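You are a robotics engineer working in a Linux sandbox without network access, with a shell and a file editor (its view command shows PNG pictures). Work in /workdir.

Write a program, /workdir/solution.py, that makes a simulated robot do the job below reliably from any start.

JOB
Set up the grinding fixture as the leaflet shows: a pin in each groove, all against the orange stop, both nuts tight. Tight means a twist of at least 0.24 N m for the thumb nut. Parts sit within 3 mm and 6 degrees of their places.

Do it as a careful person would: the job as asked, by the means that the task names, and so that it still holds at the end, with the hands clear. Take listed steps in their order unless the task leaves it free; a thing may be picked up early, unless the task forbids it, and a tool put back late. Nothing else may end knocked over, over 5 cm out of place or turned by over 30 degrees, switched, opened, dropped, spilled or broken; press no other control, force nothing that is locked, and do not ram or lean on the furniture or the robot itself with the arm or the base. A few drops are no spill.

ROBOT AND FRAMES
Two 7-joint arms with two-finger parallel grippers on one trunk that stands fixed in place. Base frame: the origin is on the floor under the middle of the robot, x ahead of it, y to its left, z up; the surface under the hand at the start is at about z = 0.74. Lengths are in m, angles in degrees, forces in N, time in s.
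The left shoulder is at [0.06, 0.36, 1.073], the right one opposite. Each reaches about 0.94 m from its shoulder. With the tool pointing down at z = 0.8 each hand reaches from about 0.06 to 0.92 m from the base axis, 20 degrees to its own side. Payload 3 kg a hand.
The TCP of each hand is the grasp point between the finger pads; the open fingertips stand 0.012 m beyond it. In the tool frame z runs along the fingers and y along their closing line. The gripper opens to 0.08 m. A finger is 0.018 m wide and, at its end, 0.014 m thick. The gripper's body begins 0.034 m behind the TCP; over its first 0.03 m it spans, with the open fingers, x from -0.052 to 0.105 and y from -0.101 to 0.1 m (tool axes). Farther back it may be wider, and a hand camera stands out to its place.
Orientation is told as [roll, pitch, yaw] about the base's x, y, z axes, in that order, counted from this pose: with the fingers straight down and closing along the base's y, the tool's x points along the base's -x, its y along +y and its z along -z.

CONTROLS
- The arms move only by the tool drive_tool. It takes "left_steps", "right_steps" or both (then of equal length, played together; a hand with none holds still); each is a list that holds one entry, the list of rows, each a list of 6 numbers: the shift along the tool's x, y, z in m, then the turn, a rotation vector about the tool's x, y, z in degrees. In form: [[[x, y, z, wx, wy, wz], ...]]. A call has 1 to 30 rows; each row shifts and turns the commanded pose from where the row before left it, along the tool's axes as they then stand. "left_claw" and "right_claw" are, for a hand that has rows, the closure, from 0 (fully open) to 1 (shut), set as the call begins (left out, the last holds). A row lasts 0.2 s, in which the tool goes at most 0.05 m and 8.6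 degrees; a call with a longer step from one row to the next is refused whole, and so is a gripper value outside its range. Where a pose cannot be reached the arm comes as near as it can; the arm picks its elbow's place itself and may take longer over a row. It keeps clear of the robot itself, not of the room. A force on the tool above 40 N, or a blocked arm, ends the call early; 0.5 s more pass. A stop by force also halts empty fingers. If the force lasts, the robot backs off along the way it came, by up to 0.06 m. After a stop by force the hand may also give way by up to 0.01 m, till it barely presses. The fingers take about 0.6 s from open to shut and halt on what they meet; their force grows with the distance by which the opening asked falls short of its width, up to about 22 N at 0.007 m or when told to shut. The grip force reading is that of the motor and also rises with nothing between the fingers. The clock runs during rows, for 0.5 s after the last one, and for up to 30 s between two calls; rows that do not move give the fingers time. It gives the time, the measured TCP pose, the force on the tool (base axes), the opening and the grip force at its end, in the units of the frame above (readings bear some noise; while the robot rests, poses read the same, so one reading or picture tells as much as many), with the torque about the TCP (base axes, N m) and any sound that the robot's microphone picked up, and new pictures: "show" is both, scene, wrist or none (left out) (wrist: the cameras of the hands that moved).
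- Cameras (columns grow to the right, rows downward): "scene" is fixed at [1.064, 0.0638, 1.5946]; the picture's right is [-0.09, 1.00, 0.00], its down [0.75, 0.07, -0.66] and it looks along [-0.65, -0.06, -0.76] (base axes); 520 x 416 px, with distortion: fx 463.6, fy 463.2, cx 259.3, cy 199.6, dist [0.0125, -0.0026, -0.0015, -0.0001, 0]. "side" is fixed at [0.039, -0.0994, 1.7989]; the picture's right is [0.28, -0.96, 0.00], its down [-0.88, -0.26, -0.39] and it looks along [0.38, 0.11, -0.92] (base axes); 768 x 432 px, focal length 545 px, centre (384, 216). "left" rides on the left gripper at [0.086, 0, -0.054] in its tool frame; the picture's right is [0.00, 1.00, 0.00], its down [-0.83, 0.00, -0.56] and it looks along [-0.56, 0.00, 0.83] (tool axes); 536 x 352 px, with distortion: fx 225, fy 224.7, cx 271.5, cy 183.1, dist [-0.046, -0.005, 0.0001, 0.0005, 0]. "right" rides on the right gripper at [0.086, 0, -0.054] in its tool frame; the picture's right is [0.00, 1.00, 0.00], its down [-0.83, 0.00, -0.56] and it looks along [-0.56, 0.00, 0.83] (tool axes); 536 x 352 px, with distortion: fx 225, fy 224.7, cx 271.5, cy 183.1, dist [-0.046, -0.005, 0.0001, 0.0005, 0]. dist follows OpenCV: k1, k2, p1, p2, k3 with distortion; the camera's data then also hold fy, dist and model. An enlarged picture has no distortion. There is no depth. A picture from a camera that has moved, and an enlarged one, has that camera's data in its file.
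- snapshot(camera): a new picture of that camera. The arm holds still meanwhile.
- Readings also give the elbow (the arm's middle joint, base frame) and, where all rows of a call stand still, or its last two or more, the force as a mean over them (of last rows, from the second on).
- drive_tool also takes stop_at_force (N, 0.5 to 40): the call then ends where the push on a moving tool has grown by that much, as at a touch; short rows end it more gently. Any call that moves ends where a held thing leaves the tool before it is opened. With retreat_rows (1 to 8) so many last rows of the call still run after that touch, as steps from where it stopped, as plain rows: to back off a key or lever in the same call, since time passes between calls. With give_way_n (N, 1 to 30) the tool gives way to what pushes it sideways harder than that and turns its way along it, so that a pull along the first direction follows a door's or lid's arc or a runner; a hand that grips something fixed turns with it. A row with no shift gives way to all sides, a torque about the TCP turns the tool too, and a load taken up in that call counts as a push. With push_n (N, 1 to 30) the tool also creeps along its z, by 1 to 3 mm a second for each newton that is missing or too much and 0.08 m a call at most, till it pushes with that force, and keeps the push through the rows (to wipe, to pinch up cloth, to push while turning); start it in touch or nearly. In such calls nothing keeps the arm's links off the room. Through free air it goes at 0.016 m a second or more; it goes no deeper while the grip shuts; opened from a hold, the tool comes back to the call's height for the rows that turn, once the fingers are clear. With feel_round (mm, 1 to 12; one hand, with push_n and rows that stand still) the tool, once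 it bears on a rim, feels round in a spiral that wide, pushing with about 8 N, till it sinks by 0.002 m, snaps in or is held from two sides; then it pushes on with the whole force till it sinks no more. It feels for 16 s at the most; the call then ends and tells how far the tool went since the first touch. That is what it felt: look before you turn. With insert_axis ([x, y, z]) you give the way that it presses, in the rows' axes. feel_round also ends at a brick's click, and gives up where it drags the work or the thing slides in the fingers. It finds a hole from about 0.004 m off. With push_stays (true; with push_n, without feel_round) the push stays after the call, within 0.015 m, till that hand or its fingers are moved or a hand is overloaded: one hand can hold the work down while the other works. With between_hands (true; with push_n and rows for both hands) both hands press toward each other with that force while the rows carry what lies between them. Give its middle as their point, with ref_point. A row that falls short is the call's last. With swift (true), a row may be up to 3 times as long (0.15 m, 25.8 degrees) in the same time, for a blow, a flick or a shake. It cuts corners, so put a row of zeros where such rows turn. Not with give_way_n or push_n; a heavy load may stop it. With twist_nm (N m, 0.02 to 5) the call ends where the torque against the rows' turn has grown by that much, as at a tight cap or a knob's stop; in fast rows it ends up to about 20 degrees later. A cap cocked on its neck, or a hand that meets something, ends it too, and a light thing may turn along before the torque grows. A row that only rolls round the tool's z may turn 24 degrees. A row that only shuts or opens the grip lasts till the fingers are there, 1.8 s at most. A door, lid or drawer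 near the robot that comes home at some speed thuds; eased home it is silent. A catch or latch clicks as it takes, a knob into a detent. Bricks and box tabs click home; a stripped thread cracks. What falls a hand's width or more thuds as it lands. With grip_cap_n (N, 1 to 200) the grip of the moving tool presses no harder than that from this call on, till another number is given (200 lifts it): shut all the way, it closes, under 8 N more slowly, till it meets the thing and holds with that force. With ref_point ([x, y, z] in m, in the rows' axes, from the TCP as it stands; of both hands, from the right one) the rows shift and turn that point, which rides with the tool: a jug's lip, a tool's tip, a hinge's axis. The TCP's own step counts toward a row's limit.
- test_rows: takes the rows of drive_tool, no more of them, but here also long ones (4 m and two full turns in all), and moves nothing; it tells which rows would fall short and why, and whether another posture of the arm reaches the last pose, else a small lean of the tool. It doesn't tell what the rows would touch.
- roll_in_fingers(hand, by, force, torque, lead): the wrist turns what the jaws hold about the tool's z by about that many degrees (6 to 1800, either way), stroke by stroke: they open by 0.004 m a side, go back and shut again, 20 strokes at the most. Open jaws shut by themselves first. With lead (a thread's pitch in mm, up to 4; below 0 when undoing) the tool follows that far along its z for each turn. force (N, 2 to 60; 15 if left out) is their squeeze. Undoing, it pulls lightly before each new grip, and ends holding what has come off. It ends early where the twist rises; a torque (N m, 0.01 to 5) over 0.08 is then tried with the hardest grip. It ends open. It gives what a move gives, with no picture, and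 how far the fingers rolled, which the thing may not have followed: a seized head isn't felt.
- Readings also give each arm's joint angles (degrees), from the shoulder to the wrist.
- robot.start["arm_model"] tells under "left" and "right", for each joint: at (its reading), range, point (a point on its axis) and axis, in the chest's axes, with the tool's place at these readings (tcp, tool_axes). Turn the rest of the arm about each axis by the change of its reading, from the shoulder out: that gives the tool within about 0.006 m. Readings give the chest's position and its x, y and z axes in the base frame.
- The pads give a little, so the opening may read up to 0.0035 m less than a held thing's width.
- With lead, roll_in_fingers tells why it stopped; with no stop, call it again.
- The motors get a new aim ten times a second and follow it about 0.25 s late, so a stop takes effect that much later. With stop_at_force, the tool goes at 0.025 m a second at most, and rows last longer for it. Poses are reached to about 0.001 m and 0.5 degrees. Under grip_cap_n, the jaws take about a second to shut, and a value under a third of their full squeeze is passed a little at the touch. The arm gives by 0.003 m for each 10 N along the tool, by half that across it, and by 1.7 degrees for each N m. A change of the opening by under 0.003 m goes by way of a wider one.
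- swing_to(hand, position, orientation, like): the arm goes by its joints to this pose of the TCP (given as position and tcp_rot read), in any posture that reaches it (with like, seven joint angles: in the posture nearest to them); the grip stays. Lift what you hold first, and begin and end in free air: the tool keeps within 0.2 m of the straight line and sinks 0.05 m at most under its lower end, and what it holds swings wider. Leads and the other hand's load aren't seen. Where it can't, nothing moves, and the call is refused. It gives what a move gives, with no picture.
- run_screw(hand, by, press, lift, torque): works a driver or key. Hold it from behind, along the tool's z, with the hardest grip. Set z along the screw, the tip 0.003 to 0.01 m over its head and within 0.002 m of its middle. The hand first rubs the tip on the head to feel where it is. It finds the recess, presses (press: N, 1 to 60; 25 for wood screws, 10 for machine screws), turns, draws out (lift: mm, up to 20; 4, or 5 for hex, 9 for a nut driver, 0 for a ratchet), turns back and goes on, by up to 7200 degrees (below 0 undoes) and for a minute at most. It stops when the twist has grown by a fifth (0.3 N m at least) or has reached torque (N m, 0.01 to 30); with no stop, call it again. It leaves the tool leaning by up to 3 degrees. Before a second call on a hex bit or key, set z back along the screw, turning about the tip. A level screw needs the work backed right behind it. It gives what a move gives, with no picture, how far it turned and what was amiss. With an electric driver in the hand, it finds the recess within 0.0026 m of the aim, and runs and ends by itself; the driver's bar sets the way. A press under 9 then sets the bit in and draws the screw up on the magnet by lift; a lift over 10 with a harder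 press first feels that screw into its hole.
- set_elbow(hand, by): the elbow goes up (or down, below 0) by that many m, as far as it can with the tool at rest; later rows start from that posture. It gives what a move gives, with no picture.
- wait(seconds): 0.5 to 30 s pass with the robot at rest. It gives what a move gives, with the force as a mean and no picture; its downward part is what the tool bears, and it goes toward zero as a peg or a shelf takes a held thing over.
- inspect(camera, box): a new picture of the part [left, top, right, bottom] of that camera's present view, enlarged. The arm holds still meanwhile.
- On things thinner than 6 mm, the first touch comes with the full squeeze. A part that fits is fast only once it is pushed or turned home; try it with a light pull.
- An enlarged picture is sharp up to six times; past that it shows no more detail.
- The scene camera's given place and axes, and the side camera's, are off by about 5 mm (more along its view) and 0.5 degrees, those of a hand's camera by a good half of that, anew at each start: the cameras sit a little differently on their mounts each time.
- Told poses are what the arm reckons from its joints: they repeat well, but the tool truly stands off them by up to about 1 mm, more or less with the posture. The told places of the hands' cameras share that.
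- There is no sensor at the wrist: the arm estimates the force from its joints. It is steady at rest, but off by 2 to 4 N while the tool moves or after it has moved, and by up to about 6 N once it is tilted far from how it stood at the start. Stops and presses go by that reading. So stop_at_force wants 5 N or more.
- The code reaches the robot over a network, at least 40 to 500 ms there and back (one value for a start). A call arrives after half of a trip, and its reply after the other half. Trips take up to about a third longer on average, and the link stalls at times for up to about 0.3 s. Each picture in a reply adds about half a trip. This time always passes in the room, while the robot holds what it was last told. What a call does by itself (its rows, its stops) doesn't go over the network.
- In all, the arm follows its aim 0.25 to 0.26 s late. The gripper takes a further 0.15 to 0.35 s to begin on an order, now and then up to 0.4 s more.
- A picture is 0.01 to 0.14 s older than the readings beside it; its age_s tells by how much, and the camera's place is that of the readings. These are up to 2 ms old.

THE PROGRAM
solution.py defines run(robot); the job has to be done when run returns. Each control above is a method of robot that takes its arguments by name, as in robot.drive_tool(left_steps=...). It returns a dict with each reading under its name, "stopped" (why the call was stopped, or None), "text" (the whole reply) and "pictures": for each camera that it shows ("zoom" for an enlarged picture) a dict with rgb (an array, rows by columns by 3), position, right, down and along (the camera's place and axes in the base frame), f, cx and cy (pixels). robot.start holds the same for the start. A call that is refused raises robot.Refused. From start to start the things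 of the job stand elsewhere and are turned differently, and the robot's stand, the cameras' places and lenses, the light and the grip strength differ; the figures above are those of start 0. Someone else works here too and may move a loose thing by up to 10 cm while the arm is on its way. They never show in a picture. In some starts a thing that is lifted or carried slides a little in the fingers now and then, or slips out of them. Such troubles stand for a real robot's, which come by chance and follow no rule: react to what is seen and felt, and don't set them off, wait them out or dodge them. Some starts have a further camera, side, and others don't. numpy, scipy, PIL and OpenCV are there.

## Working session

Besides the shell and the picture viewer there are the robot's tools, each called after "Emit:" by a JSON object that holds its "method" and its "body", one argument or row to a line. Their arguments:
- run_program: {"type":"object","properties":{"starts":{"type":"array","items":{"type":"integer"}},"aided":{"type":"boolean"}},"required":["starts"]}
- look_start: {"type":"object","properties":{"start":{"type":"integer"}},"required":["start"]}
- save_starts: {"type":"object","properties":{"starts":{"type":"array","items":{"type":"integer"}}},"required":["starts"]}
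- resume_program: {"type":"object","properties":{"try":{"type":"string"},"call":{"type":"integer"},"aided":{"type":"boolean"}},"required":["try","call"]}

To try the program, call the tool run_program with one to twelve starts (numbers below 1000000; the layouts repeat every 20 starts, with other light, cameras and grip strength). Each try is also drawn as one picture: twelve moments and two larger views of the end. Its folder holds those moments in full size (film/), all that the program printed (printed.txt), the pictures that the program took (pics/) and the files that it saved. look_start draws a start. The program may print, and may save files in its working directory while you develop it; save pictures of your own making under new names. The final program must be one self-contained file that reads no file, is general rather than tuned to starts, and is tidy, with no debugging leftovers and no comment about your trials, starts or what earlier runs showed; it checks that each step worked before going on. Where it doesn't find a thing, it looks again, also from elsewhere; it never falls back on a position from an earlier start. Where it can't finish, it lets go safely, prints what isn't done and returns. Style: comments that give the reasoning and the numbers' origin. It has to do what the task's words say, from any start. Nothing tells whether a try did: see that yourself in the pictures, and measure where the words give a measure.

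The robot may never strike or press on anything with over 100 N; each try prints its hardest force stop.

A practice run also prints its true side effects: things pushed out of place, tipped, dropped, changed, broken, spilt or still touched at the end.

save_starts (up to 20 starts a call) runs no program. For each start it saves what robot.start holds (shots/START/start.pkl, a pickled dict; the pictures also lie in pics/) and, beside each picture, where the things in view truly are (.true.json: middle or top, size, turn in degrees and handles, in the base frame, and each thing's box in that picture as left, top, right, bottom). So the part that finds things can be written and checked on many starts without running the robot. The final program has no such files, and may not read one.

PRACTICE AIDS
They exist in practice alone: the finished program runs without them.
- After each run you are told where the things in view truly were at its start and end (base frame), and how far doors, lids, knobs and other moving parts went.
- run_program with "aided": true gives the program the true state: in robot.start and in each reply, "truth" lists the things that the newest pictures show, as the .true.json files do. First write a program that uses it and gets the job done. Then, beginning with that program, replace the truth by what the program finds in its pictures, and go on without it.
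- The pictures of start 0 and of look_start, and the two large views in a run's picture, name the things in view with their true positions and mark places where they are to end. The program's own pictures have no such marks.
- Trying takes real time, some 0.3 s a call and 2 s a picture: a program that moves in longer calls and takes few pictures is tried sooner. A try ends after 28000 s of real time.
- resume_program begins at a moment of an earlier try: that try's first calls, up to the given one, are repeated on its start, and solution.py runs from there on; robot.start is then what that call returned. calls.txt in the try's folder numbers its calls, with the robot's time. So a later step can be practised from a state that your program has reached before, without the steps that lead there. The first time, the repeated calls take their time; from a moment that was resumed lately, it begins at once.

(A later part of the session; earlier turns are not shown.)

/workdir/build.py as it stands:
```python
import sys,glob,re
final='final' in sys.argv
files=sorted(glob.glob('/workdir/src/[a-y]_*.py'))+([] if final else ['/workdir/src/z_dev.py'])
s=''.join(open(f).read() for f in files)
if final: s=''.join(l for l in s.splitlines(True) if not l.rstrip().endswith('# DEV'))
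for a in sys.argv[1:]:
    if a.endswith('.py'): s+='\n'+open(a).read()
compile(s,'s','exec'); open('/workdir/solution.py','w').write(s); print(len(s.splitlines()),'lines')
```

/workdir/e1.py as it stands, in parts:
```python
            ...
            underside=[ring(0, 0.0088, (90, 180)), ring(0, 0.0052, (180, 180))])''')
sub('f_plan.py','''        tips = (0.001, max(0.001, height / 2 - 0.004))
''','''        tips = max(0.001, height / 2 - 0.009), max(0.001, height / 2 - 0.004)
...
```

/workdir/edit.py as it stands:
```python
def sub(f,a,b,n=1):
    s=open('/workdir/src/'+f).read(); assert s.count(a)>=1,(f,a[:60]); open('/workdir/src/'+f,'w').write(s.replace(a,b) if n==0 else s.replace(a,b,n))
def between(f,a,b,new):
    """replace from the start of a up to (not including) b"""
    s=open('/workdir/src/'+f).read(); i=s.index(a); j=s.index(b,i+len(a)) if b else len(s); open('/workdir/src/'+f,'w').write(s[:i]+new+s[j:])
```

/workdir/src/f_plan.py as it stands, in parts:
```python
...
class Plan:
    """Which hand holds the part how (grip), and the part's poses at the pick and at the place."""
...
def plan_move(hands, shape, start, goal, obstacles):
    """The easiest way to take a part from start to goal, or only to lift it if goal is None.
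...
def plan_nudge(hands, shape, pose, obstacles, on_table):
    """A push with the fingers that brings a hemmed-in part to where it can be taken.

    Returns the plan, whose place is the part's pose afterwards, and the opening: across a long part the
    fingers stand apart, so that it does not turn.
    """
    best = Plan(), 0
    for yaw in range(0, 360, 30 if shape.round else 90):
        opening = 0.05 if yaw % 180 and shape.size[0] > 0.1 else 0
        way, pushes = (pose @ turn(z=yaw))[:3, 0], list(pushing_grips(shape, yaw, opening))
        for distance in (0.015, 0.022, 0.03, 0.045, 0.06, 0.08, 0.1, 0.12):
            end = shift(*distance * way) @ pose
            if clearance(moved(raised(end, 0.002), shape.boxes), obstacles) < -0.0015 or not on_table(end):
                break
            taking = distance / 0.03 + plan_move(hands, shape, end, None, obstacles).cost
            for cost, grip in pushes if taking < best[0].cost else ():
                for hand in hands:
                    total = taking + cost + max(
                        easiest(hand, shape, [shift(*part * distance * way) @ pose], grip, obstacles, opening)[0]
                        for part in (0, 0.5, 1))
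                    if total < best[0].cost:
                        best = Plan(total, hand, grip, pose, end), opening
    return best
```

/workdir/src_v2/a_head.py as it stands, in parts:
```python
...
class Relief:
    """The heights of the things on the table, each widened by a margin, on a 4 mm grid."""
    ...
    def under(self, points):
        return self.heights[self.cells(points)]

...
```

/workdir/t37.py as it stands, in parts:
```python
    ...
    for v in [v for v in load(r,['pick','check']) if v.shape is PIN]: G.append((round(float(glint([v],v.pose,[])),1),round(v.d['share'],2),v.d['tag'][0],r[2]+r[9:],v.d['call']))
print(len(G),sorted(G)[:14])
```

```bash
cd /workdir && cat > e2.py <<'E'
from edit import *
sub('f_plan.py','''    best = Plan(), 0
    for yaw in''','''    best, relief = (Plan(), 0), Relief(obstacles, 0)
    for yaw in''')
sub('f_plan.py','''            taking = distance / 0.03 + plan_move(hands, shape, end, None, obstacles).cost
''','''            falls = relief.under(end[:3, 3] + 0.005 * way) < end[2, 3] - 0.004       # then it has to be sought again
            taking = distance / 0.03 + 6 * falls + plan_move(hands, shape, end, None, obstacles).cost
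''')
E
python3 e2.py; sed -i "s/print(len(G),sorted(G)\[:14\])/print(len(G),sorted(g for g in G if g[3]!='33')[:10])/" t37.py; OMP_NUM_THREADS=1 timeout 550 python3 t37.py | sed -n '1,2p;5p'; python3 build.py x_drop.py
```

```text
025_start55 inf 8.6 ('left', 0, array([-82.,   0.,  18.]), array([ -0., 100.,  -0.]), 0) 3
025_start57 inf 5.4 ('right', 0.05, array([ 0.,  0., 33.]), array([22.,  2., -0.]), 0) 3
208 [(0.0, 0.27, 'p', '552', 381), (0.0, 0.31, 'p', '426', 618), (0.0, 0.63, 'p', '541', 458), (0.1, 0.03, 'p', '426', 620), (0.1, 0.19, 'c', '426', 407), (0.2, 0.24, 'p', '421', 504), (0.4, 0.3, 'p', '421', 502), (0.6, 0.54, 'p', '439', 497), (0.7, 0.66, 'p', '439', 517), (0.8, 0.5, 'p', '439', 507)]
2208 lines
```

Emit:
{"method": "run_program", "body": {
  "starts": [55,57,41,52,46,43,49,53]
}}

```text
start 55: the program ran to its end; ended at 2244 s after 773 calls; force stops 0; side effects: none; picture: runs/026_start55/film.png
truly, at the start (base frame, m): steel dowel middle [0.439, 0.434, 0.756], turned 11.0 degrees; steel dowel middle [0.488, 0.155, 0.756], turned 109.0 degrees; steel dowel middle [0.396, 0.142, 0.756], turned 171.0 degrees; steel dowel middle [0.379, 0.322, 0.756], turned 165.0 degrees; grooved vee bar middle [0.599, -0.211, 0.751], turned -83.0 degrees; grooved vee bar middle [0.737, -0.308, 0.751], turned 81.0 degrees; orange end stop middle [0.733, -0.022, 0.761], turned 113.0 degrees; pin blank middle [0.638, 0.349, 0.767], turned -121.0 degrees; pin blank middle [0.628, 0.322, 0.767], turned -121.0 degrees; pin blank middle [0.611, 0.3, 0.767], turned -121.0 degrees; pin blank middle [0.594, 0.277, 0.767], turned -121.0 degrees; pin blank middle [0.585, 0.25, 0.767], turned -121.0 degrees; pin blank middle [0.568, 0.228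, 0.767], turned -121.0 degrees; brass clamp bar middle [0.449, -0.215, 0.748], turned -88.0 degrees; spacer collar middle [0.559, -0.33, 0.748], turned -156.0 degrees; spacer collar middle [0.383, -0.169, 0.748], turned -85.0 degrees
truly, at the end (base frame, m): steel dowel middle [0.542, 0.101, 0.76], turned -68.0 degrees; steel dowel middle [0.618, -0.051, 0.76], turned -156.0 degrees; steel dowel middle [0.618, 0.101, 0.76], turned -152.0 degrees; steel dowel middle [0.542, -0.051, 0.76], turned 106.0 degrees; grooved vee bar middle [0.618, 0.025, 0.767], turned -90.0 degrees; grooved vee bar middle [0.542, 0.025, 0.767], turned 90.0 degrees; orange end stop middle [0.663, 0.025, 0.765], turned 90.0 degrees; pin blank middle [0.581, 0.014, 0.777], turned -90.0 degrees; pin blank middle [0.581, 0.036, 0.777], turned 90.0 degrees; pin blank middle [0.581, -0.03, 0.777], turned -90.0 degrees; pin blank middle [0.581, -0.008, 0.777], turned -90.0 degrees; pin blank middle [0.581, 0.08, 0.777], turned -90.0 degrees; pin blank middle [0.581, 0.058, 0.777], turned -90.0 degrees; brass clamp bar middle [0.579, 0.025, 0.788], turned -90.0 degrees; spacer collar middle [0.58, 0.101, 0.803], turned -117.0 degrees; spacer collar middle [0.58, -0.051, 0.804], turned -70.0 degrees
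Setback: the vee bar is not where it was.
Setback: the stop slipped out of the fingers.
Setback: the brass bar is not where it was.
Setback: the brass bar slipped out of the fingers.
Setback: the brass bar slipped out of the fingers.
Setback: the thumb nut slipped out of the fingers.
The fixture is set up.

start 57: the program ran to its end; ended at 5523 s after 1975 calls; force stops 0; side effects: none; picture: runs/026_start57/film.png
truly, at the start (base frame, m): steel dowel middle [0.386, 0.028, 0.756], turned -82.0 degrees; steel dowel middle [0.661, 0.357, 0.756], turned -106.0 degrees; steel dowel middle [0.382, -0.003, 0.756], turned -37.0 degrees; steel dowel middle [0.319, 0.21, 0.756], turned 90.0 degrees; grooved vee bar middle [0.677, -0.127, 0.751], turned -81.0 degrees; grooved vee bar middle [0.648, -0.425, 0.751], turned -83.0 degrees; orange end stop middle [0.438, -0.163, 0.761], turned -6.0 degrees; pin blank middle [0.53, 0.276, 0.767], turned -69.0 degrees; pin blank middle [0.546, 0.252, 0.767], turned -69.0 degrees; pin blank middle [0.553, 0.225, 0.767], turned -69.0 degrees; pin blank middle [0.56, 0.198, 0.767], turned -69.0 degrees; pin blank middle [0.576, 0.174, 0.767], turned -69.0 degrees; pin blank middle [0.583, 0.147, 0.767], turned -69.0 degrees; brass clamp bar middle [0.464, -0.284, 0.748], turned -102.0 degrees; spacer collar middle [0.577, -0.228, 0.748], turned 75.0 degrees; spacer collar middle [0.335, -0.223, 0.748], turned -3.0 degrees
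truly, at the end (base frame, m): steel dowel middle [0.568, 0.051, 0.76], turned -38.0 degrees; steel dowel middle [0.492, 0.051, 0.76], turned -169.0 degrees; steel dowel middle [0.568, -0.101, 0.76], turned -82.0 degrees; steel dowel middle [0.492, -0.101, 0.76], turned 53.0 degrees; grooved vee bar middle [0.493, -0.026, 0.767], turned 90.0 degrees; grooved vee bar middle [0.568, -0.025, 0.767], turned -90.0 degrees; orange end stop middle [0.614, -0.025, 0.765], turned 90.0 degrees; pin blank middle [0.531, -0.036, 0.777], turned -89.0 degrees; pin blank middle [0.531, -0.058, 0.777], turned 91.0 degrees; pin blank middle [0.532, 0.03, 0.777], turned 91.0 degrees; pin blank middle [0.531, 0.008, 0.777], turned -89.0 degrees; pin blank middle [0.531, -0.014, 0.777], turned 91.0 degrees; pin blank middle [0.531, -0.08, 0.777], turned 91.0 degrees; brass clamp bar middle [0.53, -0.025, 0.788], turned -90.0 degrees; spacer collar middle [0.53, -0.1, 0.804], turned 104.0 degrees; spacer collar middle [0.508, 0.017, 0.788], turned 39.0 degrees
Setback: the vee bar slipped out of the fingers.
Setback: the pin slipped out of the fingers.
Setback: the collar slipped out of the fingers.
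Setback: no hand can get at the collar.
Setback: the collar is not where it was.
Setback: no hand can get at the collar.
Setback: no hand can get at the collar.
Setback: no hand can get at the collar.
Setback: the collar could not be pushed clear.
Setback: no hand can get at the collar.
Setback: no hand can get at the collar.
Setback: the collar is not where it was.
Setback: no hand can get at the collar.
Setback: no hand can get at the collar.
Not done: these are not fitted: collar, thumb nut, thumb nut.
Not done: the nuts are not tight.

start 41: the program ran to its end; ended at 3670 s after 1259 calls; force stops 0; side effects: none; picture: runs/026_start41/film.png
truly, at the start (base frame, m): steel dowel middle [0.469, 0.42, 0.756], turned 174.0 degrees; steel dowel middle [0.437, 0.087, 0.756], turned -4.0 degrees; steel dowel middle [0.513, 0.041, 0.756], turned -177.0 degrees; steel dowel middle [0.81, 0.273, 0.756], turned 135.0 degrees; grooved vee bar middle [0.636, -0.214, 0.751], turned -80.0 degrees; grooved vee bar middle [0.789, -0.102, 0.751], turned -89.0 degrees; orange end stop middle [0.524, -0.127, 0.761], turned -17.0 degrees; pin blank middle [0.615, 0.333, 0.767], turned -91.0 degrees; pin blank middle [0.62, 0.305, 0.767], turned -91.0 degrees; pin blank middle [0.617, 0.277, 0.767], turned -91.0 degrees; pin blank middle [0.613, 0.249, 0.767], turned -91.0 degrees; pin blank middle [0.619, 0.221, 0.767], turned -91.0 degrees; pin blank middle [0.615, 0.193, 0.767], turned -91.0 degrees; brass clamp bar middle [0.768, -0.269, 0.748], turned 17.0 degrees; spacer collar middle [0.485, 0.102, 0.748], turned -86.0 degrees; spacer collar middle [0.721, -0.157, 0.748], turned 102.0 degrees
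truly, at the end (base frame, m): steel dowel middle [0.592, -0.051, 0.76], turned 95.0 degrees; steel dowel middle [0.668, 0.101, 0.76], turned 101.0 degrees; steel dowel middle [0.668, -0.051, 0.76], turned 79.0 degrees; steel dowel middle [0.592, 0.101, 0.76], turned 154.0 degrees; grooved vee bar middle [0.668, 0.025, 0.767], turned -91.0 degrees; grooved vee bar middle [0.591, 0.025, 0.767], turned -90.0 degrees; orange end stop middle [0.729, 0.227, 0.761], turned 91.0 degrees; pin blank middle [0.556, -0.176, 0.743], turned -90.0 degrees; pin blank middle [0.626, 0.036, 0.777], turned 90.0 degrees; pin blank middle [0.569, -0.125, 0.743], turned -90.0 degrees; pin blank middle [0.627, 0.058, 0.777], turned -90.0 degrees; pin blank middle [0.627, 0.08, 0.777], turned 90.0 degrees; pin blank middle [0.67, -0.019, 0.802], turned -44.0 degrees; brass clamp bar middle [0.781, -0.074, 0.748], turned 90.0 degrees; spacer collar middle [0.485, 0.102, 0.748], turned -86.0 degrees; spacer collar middle [0.721, -0.157, 0.748], turned 102.0 degrees
Setback: the dowel is not in its place.
Setback: the vee bar slipped out of the fingers.
Setback: the pin slipped out of the fingers.
Setback: the brass bar slipped out of the fingers.
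Setback: no hand can get at the pin.
Setback: the fingers missed the pin.
Setback: the fingers missed the pin.
Setback: the fingers missed the pin.
Setback: the brass bar is not where it was.
Setback: the stop did not go in as it was held.
Setback: the stop did not go in as it was held.
Not done: these are not fitted: stop, pin, pin, pin, brass bar, collar, collar, thumb nut, thumb nut.
Not done: the nuts are not tight.

start 52: the program ran to its end; ended at 2354 s after 824 calls; force stops 0; side effects: none; picture: runs/026_start52/film.png
truly, at the start (base frame, m): steel dowel middle [0.485, 0.073, 0.756], turned -84.0 degrees; steel dowel middle [0.535, 0.236, 0.756], turned 35.0 degrees; steel dowel middle [0.519, 0.176, 0.756], turned 154.0 degrees; steel dowel middle [0.44, 0.006, 0.756], turned 19.0 degrees; grooved vee bar middle [0.611, -0.329, 0.751], turned -92.0 degrees; grooved vee bar middle [0.736, -0.382, 0.751], turned -35.0 degrees; orange end stop middle [0.462, -0.411, 0.761], turned 73.0 degrees; pin blank middle [0.64, 0.262, 0.767], turned -85.0 degrees; pin blank middle [0.648, 0.234, 0.767], turned -85.0 degrees; pin blank middle [0.647, 0.206, 0.767], turned -85.0 degrees; pin blank middle [0.647, 0.178, 0.767], turned -85.0 degrees; pin blank middle [0.655, 0.151, 0.767], turned -85.0 degrees; pin blank middle [0.655, 0.123, 0.767], turned -85.0 degrees; brass clamp bar middle [0.566, -0.341, 0.748], turned -89.0 degrees; spacer collar middle [0.533, -0.217, 0.748], turned 151.0 degrees; spacer collar middle [0.381, -0.135, 0.748], turned 84.0 degrees
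truly, at the end (base frame, m): steel dowel middle [0.618, 0.001, 0.76], turned 13.0 degrees; steel dowel middle [0.542, 0.001, 0.76], turned -26.0 degrees; steel dowel middle [0.542, -0.151, 0.76], turned 105.0 degrees; steel dowel middle [0.618, -0.151, 0.76], turned -22.0 degrees; grooved vee bar middle [0.618, -0.075, 0.767], turned -90.0 degrees; grooved vee bar middle [0.542, -0.075, 0.767], turned 90.0 degrees; orange end stop middle [0.663, -0.075, 0.765], turned 90.0 degrees; pin blank middle [0.581, -0.13, 0.777], turned -90.0 degrees; pin blank middle [0.581, -0.02, 0.777], turned 90.0 degrees; pin blank middle [0.581, -0.042, 0.777], turned 90.0 degrees; pin blank middle [0.581, -0.064, 0.777], turned -90.0 degrees; pin blank middle [0.581, -0.086, 0.777], turned 90.0 degrees; pin blank middle [0.581, -0.108, 0.777], turned 90.0 degrees; brass clamp bar middle [0.579, -0.075, 0.788], turned -90.0 degrees; spacer collar middle [0.58, -0.151, 0.804], turned 155.0 degrees; spacer collar middle [0.58, 0.001, 0.804], turned -167.0 degrees
Setback: the stop slipped out of the fingers.
Setback: the stop slipped out of the fingers.
Setback: the pin slipped out of the fingers.
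Setback: the collar slipped out of the fingers.
Setback: the collar slipped out of the fingers.
Setback: the thumb nut slipped out of the fingers.
Setback: the thumb nut slipped out of the fingers.
The fixture is set up.

start 46: the program ran to its end; ended at 2592 s after 935 calls; force stops 0; side effects: none; picture: runs/026_start46/film.png
truly, at the start (base frame, m): steel dowel middle [0.522, 0.182, 0.756], turned -114.0 degrees; steel dowel middle [0.709, 0.128, 0.756], turned -43.0 degrees; steel dowel middle [0.68, 0.302, 0.756], turned 27.0 degrees; steel dowel middle [0.64, 0.224, 0.756], turned -140.0 degrees; grooved vee bar middle [0.713, -0.325, 0.751], turned -102.0 degrees; grooved vee bar middle [0.832, -0.408, 0.751], turned 51.0 degrees; orange end stop middle [0.633, -0.333, 0.761], turned -115.0 degrees; pin blank middle [0.791, 0.265, 0.767], turned -76.0 degrees; pin blank middle [0.804, 0.239, 0.767], turned -76.0 degrees; pin blank middle [0.807, 0.212, 0.767], turned -76.0 degrees; pin blank middle [0.811, 0.184, 0.767], turned -76.0 degrees; pin blank middle [0.824, 0.158, 0.767], turned -76.0 degrees; pin blank middle [0.828, 0.13, 0.767], turned -76.0 degrees; brass clamp bar middle [0.6, -0.183, 0.748], turned -3.0 degrees; spacer collar middle [0.522, -0.102, 0.748], turned -38.0 degrees; spacer collar middle [0.522, -0.252, 0.748], turned -4.0 degrees
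truly, at the end (base frame, m): steel dowel middle [0.692, -0.101, 0.76], turned 172.0 degrees; steel dowel middle [0.768, -0.101, 0.76], turned 79.0 degrees; steel dowel middle [0.692, 0.051, 0.76], turned -41.0 degrees; steel dowel middle [0.768, 0.051, 0.76], turned -34.0 degrees; grooved vee bar middle [0.692, -0.025, 0.767], turned -90.0 degrees; grooved vee bar middle [0.769, -0.026, 0.767], turned 90.0 degrees; orange end stop middle [0.778, -0.224, 0.761], turned -45.0 degrees; pin blank middle [0.791, 0.265, 0.767], turned -76.0 degrees; pin blank middle [0.804, 0.239, 0.767], turned -76.0 degrees; pin blank middle [0.807, 0.212, 0.767], turned -76.0 degrees; pin blank middle [0.811, 0.184, 0.767], turned -76.0 degrees; pin blank middle [0.824, 0.158, 0.767], turned -76.0 degrees; pin blank middle [0.828, 0.13, 0.767], turned -76.0 degrees; brass clamp bar middle [0.6, -0.183, 0.748], turned -3.0 degrees; spacer collar middle [0.522, -0.102, 0.748], turned -38.0 degrees; spacer collar middle [0.522, -0.252, 0.748], turned -4.0 degrees
Setback: the vee bar is not where it was.
Setback: the vee bar slipped out of the fingers.
Setback: the stop slipped out of the fingers.
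Setback: the stop is not in its place.
Setback: no hand can get at the stop.
Setback: no hand can get at the stop.
Setback: no hand can get at the stop.
Setback: the fingers missed the stop.
Setback: the stop is not in its place.
Setback: the stop is not in its place.
Setback: no hand can get at the stop.
Setback: no hand can get at the stop.
Not done: these are not fitted: stop, pin, pin, pin, pin, pin, pin, brass bar, collar, collar, thumb nut, thumb nut.
Not done: the nuts are not tight.

start 43: the program ran to its end; ended at 4566 s after 1528 calls; force stops 0; side effects: none; picture: runs/026_start43/film.png
truly, at the start (base frame, m): steel dowel middle [0.422, 0.105, 0.756], turned 43.0 degrees; steel dowel middle [0.588, 0.416, 0.756], turned -177.0 degrees; steel dowel middle [0.47, 0.111, 0.756], turned 71.0 degrees; steel dowel middle [0.467, 0.04, 0.756], turned -108.0 degrees; grooved vee bar middle [0.452, -0.342, 0.751], turned 76.0 degrees; grooved vee bar middle [0.791, -0.322, 0.751], turned 4.0 degrees; orange end stop middle [0.645, -0.255, 0.761], turned 91.0 degrees; pin blank middle [0.591, 0.29, 0.767], turned -97.0 degrees; pin blank middle [0.593, 0.261, 0.767], turned -97.0 degrees; pin blank middle [0.587, 0.234, 0.767], turned -97.0 degrees; pin blank middle [0.58, 0.206, 0.767], turned -97.0 degrees; pin blank middle [0.583, 0.178, 0.767], turned -97.0 degrees; pin blank middle [0.576, 0.151, 0.767], turned -97.0 degrees; brass clamp bar middle [0.569, -0.335, 0.748], turned -108.0 degrees; spacer collar middle [0.685, -0.176, 0.748], turned -101.0 degrees; spacer collar middle [0.385, -0.2, 0.748], turned 10.0 degrees
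truly, at the end (base frame, m): steel dowel middle [0.542, 0.051, 0.76], turned 102.0 degrees; steel dowel middle [0.618, -0.101, 0.76], turned 34.0 degrees; steel dowel middle [0.618, 0.051, 0.76], turned -63.0 degrees; grooved vee bar middle [0.619, -0.025, 0.767], turned 90.0 degrees; grooved vee bar middle [0.542, -0.026, 0.767], turned 90.0 degrees; orange end stop middle [0.663, -0.025, 0.765], turned 90.0 degrees; pin blank middle [0.58, -0.06, 0.78], turned -91.0 degrees; pin blank middle [0.58, -0.014, 0.78], turned 90.0 degrees; pin blank middle [0.58, -0.036, 0.78], turned -88.0 degrees; pin blank middle [0.581, 0.007, 0.78], turned -89.0 degrees; pin blank middle [0.58, 0.03, 0.78], turned 90.0 degrees; pin blank middle [0.58, -0.082, 0.78], turned -90.0 degrees; brass clamp bar middle [0.529, -0.175, 0.748], turned -180.0 degrees; spacer collar middle [0.685, -0.176, 0.748], turned -101.0 degrees; spacer collar middle [0.385, -0.2, 0.748], turned 10.0 degrees; thumb nut middle [0.457, -0.027, 0.75], turned 104.0 degrees
Setback: the vee bar slipped out of the fingers.
Setback: the stop is not in its place.
Setback: the brass bar did not go in as it was held.
Setback: no hand can get at the pin.
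Setback: no hand can get at the pin.
Setback: no hand can get at the pin.
Setback: no hand can get at the pin.
Setback: no hand can get at the pin.
Setback: no hand can get at the pin.
Setback: no hand can get at the pin.
Setback: no hand can get at the pin.
Setback: no hand can get at the pin.
Setback: no hand can get at the pin.
Setback: no hand can get at the pin.
Setback: no hand can get at the pin.
Not done: these are not fitted: pin, pin, brass bar, collar, collar, thumb nut, thumb nut.
Not done: the nuts are not tight.

start 49: the program ran to its end; ended at 1772 s after 684 calls; force stops 0; side effects: none; picture: runs/026_start49/film.png
truly, at the start (base frame, m): steel dowel middle [0.55, 0.342, 0.756], turned 110.0 degrees; steel dowel middle [0.557, 0.19, 0.756], turned -48.0 degrees; steel dowel middle [0.759, 0.272, 0.756], turned 62.0 degrees; steel dowel middle [0.488, 0.093, 0.756], turned -85.0 degrees; grooved vee bar middle [0.607, -0.225, 0.751], turned -98.0 degrees; grooved vee bar middle [0.727, -0.337, 0.751], turned -35.0 degrees; orange end stop middle [0.536, -0.17, 0.761], turned -112.0 degrees; pin blank middle [0.656, 0.354, 0.767], turned -90.0 degrees; pin blank middle [0.661, 0.326, 0.767], turned -90.0 degrees; pin blank middle [0.658, 0.298, 0.767], turned -90.0 degrees; pin blank middle [0.655, 0.27, 0.767], turned -90.0 degrees; pin blank middle [0.661, 0.242, 0.767], turned -90.0 degrees; pin blank middle [0.658, 0.214, 0.767], turned -90.0 degrees; brass clamp bar middle [0.78, 0.005, 0.748], turned 85.0 degrees; spacer collar middle [0.489, -0.041, 0.748], turned -77.0 degrees; spacer collar middle [0.496, -0.273, 0.748], turned 173.0 degrees
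truly, at the end (base frame, m): steel dowel middle [0.592, -0.051, 0.76], turned 28.0 degrees; steel dowel middle [0.668, 0.101, 0.76], turned 37.0 degrees; steel dowel middle [0.592, 0.101, 0.76], turned 79.0 degrees; steel dowel middle [0.668, -0.051, 0.76], turned -11.0 degrees; grooved vee bar middle [0.592, 0.024, 0.767], turned -90.0 degrees; grooved vee bar middle [0.668, 0.025, 0.767], turned 90.0 degrees; orange end stop middle [0.713, 0.025, 0.765], turned -90.0 degrees; pin blank middle [0.631, -0.008, 0.777], turned -90.0 degrees; pin blank middle [0.63, 0.036, 0.777], turned 90.0 degrees; pin blank middle [0.631, 0.014, 0.777], turned -90.0 degrees; pin blank middle [0.63, 0.058, 0.777], turned -90.0 degrees; pin blank middle [0.63, 0.08, 0.777], turned 90.0 degrees; pin blank middle [0.631, -0.03, 0.777], turned -90.0 degrees; brass clamp bar middle [0.63, 0.024, 0.788], turned 90.0 degrees; spacer collar middle [0.629, -0.052, 0.804], turned -33.0 degrees; spacer collar middle [0.629, 0.101, 0.804], turned -152.0 degrees
Setback: the dowel slipped out of the fingers.
Setback: the collar slipped out of the fingers.
Setback: the thumb nut slipped out of the fingers.
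The fixture is set up.

start 53: the program ran to its end; ended at 2200 s after 750 calls; force stops 2, the hardest at 40 N; side effects: none; picture: runs/026_start53/film.png
truly, at the start (base frame, m): steel dowel middle [0.707, 0.004, 0.756], turned 80.0 degrees; steel dowel middle [0.697, 0.263, 0.756], turned 83.0 degrees; steel dowel middle [0.474, 0.069, 0.756], turned -98.0 degrees; steel dowel middle [0.368, 0.162, 0.756], turned 178.0 degrees; grooved vee bar middle [0.779, -0.309, 0.751], turned -6.0 degrees; grooved vee bar middle [0.744, -0.166, 0.751], turned 89.0 degrees; orange end stop middle [0.471, -0.246, 0.761], turned -59.0 degrees; pin blank middle [0.561, 0.315, 0.767], turned -87.0 degrees; pin blank middle [0.569, 0.287, 0.767], turned -87.0 degrees; pin blank middle [0.567, 0.259, 0.767], turned -87.0 degrees; pin blank middle [0.566, 0.231, 0.767], turned -87.0 degrees; pin blank middle [0.573, 0.203, 0.767], turned -87.0 degrees; pin blank middle [0.572, 0.175, 0.767], turned -87.0 degrees; brass clamp bar middle [0.572, -0.272, 0.748], turned 92.0 degrees; spacer collar middle [0.394, -0.319, 0.748], turned 75.0 degrees; spacer collar middle [0.387, -0.245, 0.748], turned -68.0 degrees
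truly, at the end (base frame, m): steel dowel middle [0.618, -0.101, 0.76], turned 5.0 degrees; steel dowel middle [0.542, 0.051, 0.76], turned 12.0 degrees; steel dowel middle [0.618, 0.051, 0.76], turned -102.0 degrees; steel dowel middle [0.542, -0.101, 0.76], turned 146.0 degrees; grooved vee bar middle [0.618, -0.026, 0.767], turned -90.0 degrees; grooved vee bar middle [0.543, -0.025, 0.767], turned 90.0 degrees; orange end stop middle [0.663, -0.025, 0.765], turned -90.0 degrees; pin blank middle [0.58, 0.007, 0.777], turned -90.0 degrees; pin blank middle [0.581, 0.029, 0.777], turned -90.0 degrees; pin blank middle [0.581, -0.015, 0.777], turned 90.0 degrees; pin blank middle [0.581, -0.037, 0.777], turned -90.0 degrees; pin blank middle [0.581, -0.059, 0.777], turned 90.0 degrees; pin blank middle [0.581, -0.081, 0.777], turned -90.0 degrees; brass clamp bar middle [0.58, -0.025, 0.788], turned 90.0 degrees; spacer collar middle [0.58, 0.051, 0.803], turned 115.0 degrees; spacer collar middle [0.58, -0.1, 0.804], turned -44.0 degrees
Setback: the vee bar could not be pushed clear.
Setback: the vee bar could not be pushed clear.
Setback: the vee bar could not be pushed clear.
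Setback: the stop slipped out of the fingers.
Setback: the pin slipped out of the fingers.
Setback: the brass bar slipped out of the fingers.
The fixture is set up.
```

```bash
cd /workdir && g(){ grep -vE "^ +#|TEXT|CLUTTER|0.115|AUDIT|PLATE" | sed -E "s/ +/ /g; s/'//g" | cut -c1-${1:-115}; }; n=$(grep -n "NUDGE" runs/026_start53/dev.txt | head -1 | cut -d: -f1); ./lg 026_start53 $n $((n+4)) 170; echo; grep -E "vee|stop " runs/026_start43/dev.txt | g | sed -n '7,34p' | grep -vE "LOOK|ABOVE"; echo;  grep -E "stop " runs/026_start46/dev.txt | g | grep -vE "LOOK" | sed -n '7,22p'; grep -B1 "TROUBLE the dowel is not" runs/026_start41/dev.txt | g
```

```text
NUDGE vee bar right 7.747 0.921 [ 0.04 0.97 -0. ][-0. -0. -0.32] [-120. 0. 0.][ 0. 0. -0.]
 #128 t363 r [745.6 -55.8 785.3] [0.0, 0.1, -1.1] F [-1.0, -0.3, 0.4] w 0.000 
 #129 t365 r [745.5 -55.7 774.1] [0.0, 0.1, -1.1] F [-1.0, 0.3, 1.7] w 0.000 {saf: 8} STOP 5: force 
TROUBLE the vee bar could not be pushed clear
 #130 t367 r [745.6 -56.3 854. ] [0.0, 0.1, -1.1] F [-0.2, -0.5, -0.8] w 0.000 

EDGES vee bar 0.545 [0.2174141448462193, 0.2526331002924748] [847.43 373.86] 97.257
EDGES vee bar 0.457 [0.15888046514220158, 0.24085439174578002] [914.02 314.79] 8.629
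EDGES vee bar 0.445 [0.15816888228555054, 0.1740306380388008] [905.2 458.2] 10.514
PLAN vee bar right 0.105 [ 0. 0. 19.] lean -0.000 at [ 451.03 -340.76 740. ]
FORCED vee bar 21 38 [ 633.39 -188.01 803.58]
TROUBLE the vee bar slipped out of the fingers
SEEK vee bar [ 616.09 -175.41 764.38] 0.040 (0.45, 0, [ 616. -174. 756.]) (0.48, 2, [ 615. -174. 749.]) (0.48, 1, [
SEEK vee bar [ 637.3 -123.02 765.71] 0.040 (0.37, 0, [ 626. -150. 756.]) (0.34, 2, [ 622. -157. 750.]) (0.32, 2, [ 
SEEK vee bar [644.7 -98.7 767.67] 0.040 (0.3, 2, [ 635. -128. 756.]) (0.29, 2, [ 631. -136. 755.]) (0.29, 2, [ 639.
PLAN vee bar right 3.813 [11. 0. 19.] lean -0.000 at [ 616.16 -174.41 755.76]
HELD vee bar 0.556 0.568 [ 0.31 -0.1 -0.17][ 0.08 -0.47 -0.1 ]
SEAT vee bar [-0.24 -0.61 0.64][-0.12 0.03 0.24]
CHECK vee bar 0.783 [ 0.1 -0.72 0.15][-0.13 0. 0.14]
PLAN vee bar right 0.135 [ 0. 0. 19.] lean -0.000 at [ 790. -322.86 740. ]
HELD vee bar 0.837 0.837 [ 0.51 -0.12 0.32][ 0.06 -0.25 -0.07]
SEAT vee bar [-0.81 -0.06 0.62][-0.04 -0.05 0.16]
CHECK vee bar 0.943 [-0.47 -0.24 0.14][ 0.02 -0. 0.12]
PLAN stop right 0.130 [ 0. 0. 36.] lean -0.000 at [ 644.99 -253.99 740. ]
HELD stop 0.910 0.814 [-0.06 -0.26 0.41][-0.16 -0.13 -0.12]
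SEAT stop [ 1.7 -0.05 7.33][-0.46 0.07 0.02]

SEEK stop [ 773.27 -197.38 758.73] 0.040 (0.77, 0, [ 773. -198. 739.]) (0.57, 0, [ 774. -204. 739.]) (0.54, 0, [ 76
PLAN stop right 14.940 [12. 0. 43.89] lean 30.000 at [ 772.99 -197.69 740. ]
HELD stop 0.952 0.953 [-0.36 -0.03 0.58][ 0.03 1.07 -0.28]
SEAT stop [-0.58 0.32 0.09][-0.05 0.57 -0. ]
CHECK stop 0.850 [0.45 0.26 3.57][-0.37 0. 0.11]
TROUBLE the stop is not in its place
SEEK stop [812.25 -25.47 764.7 ] 0.040 (0.54, 0, [809. -26. 744.]) (0.54, 0, [809. -26. 744.]) (0.53, 0, [809. -25.
SEEK stop [812.25 -27.3 773.52] 0.040 (0.54, 0, [809. -26. 744.]) (0.54, 0, [808. -25. 744.]) (0.53, 0, [809. -25. 
SEEK stop [814.06 -25.63 763.22] 0.040 (0.53, 0, [813. -29. 753.]) (0.53, 0, [813. -23. 753.]) (0.53, 0, [813. -28.
SEEK stop [813.02 -26.53 768.58] 0.040 (0.54, 0, [809. -27. 745.]) (0.54, 0, [809. -26. 744.]) (0.53, 0, [809. -26.
SEEK stop [813.77 -25.57 763.67] 0.040 (0.54, 0, [811. -25. 744.]) (0.54, 0, [811. -25. 744.]) (0.54, 0, [816. -25.
SEEK stop [812.67 -26.68 765.62] 0.040 (0.53, 0, [809. -26. 744.]) (0.53, 0, [813. -29. 753.]) (0.53, 0, [815. -29.
SEEK stop [817.06 -14.93 783.89] 0.040 (0.52, 0, [813. -22. 749.]) (0.52, 0, [813. -29. 757.]) (0.52, 0, [813. -29.
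SEEK stop [811.26 -35.45 785.35] 0.040 (0.55, 0, [813. -29. 749.]) (0.54, 0, [811. -28. 747.]) (0.53, 0, [809. -27.
SEEK stop [813.83 -25.86 763.47] 0.040 (0.53, 0, [809. -26. 744.]) (0.53, 0, [809. -26. 744.]) (0.53, 0, [809. -26.
PLAN stop right 19.618 [24. 0. 49.] lean 38.000 at [812.67 -28.74 748.53]
CHECK dowel 0.286 [0.16 0.27 0.03][-0.05 0.1 0. ]
TROUBLE the dowel is not in its place
```

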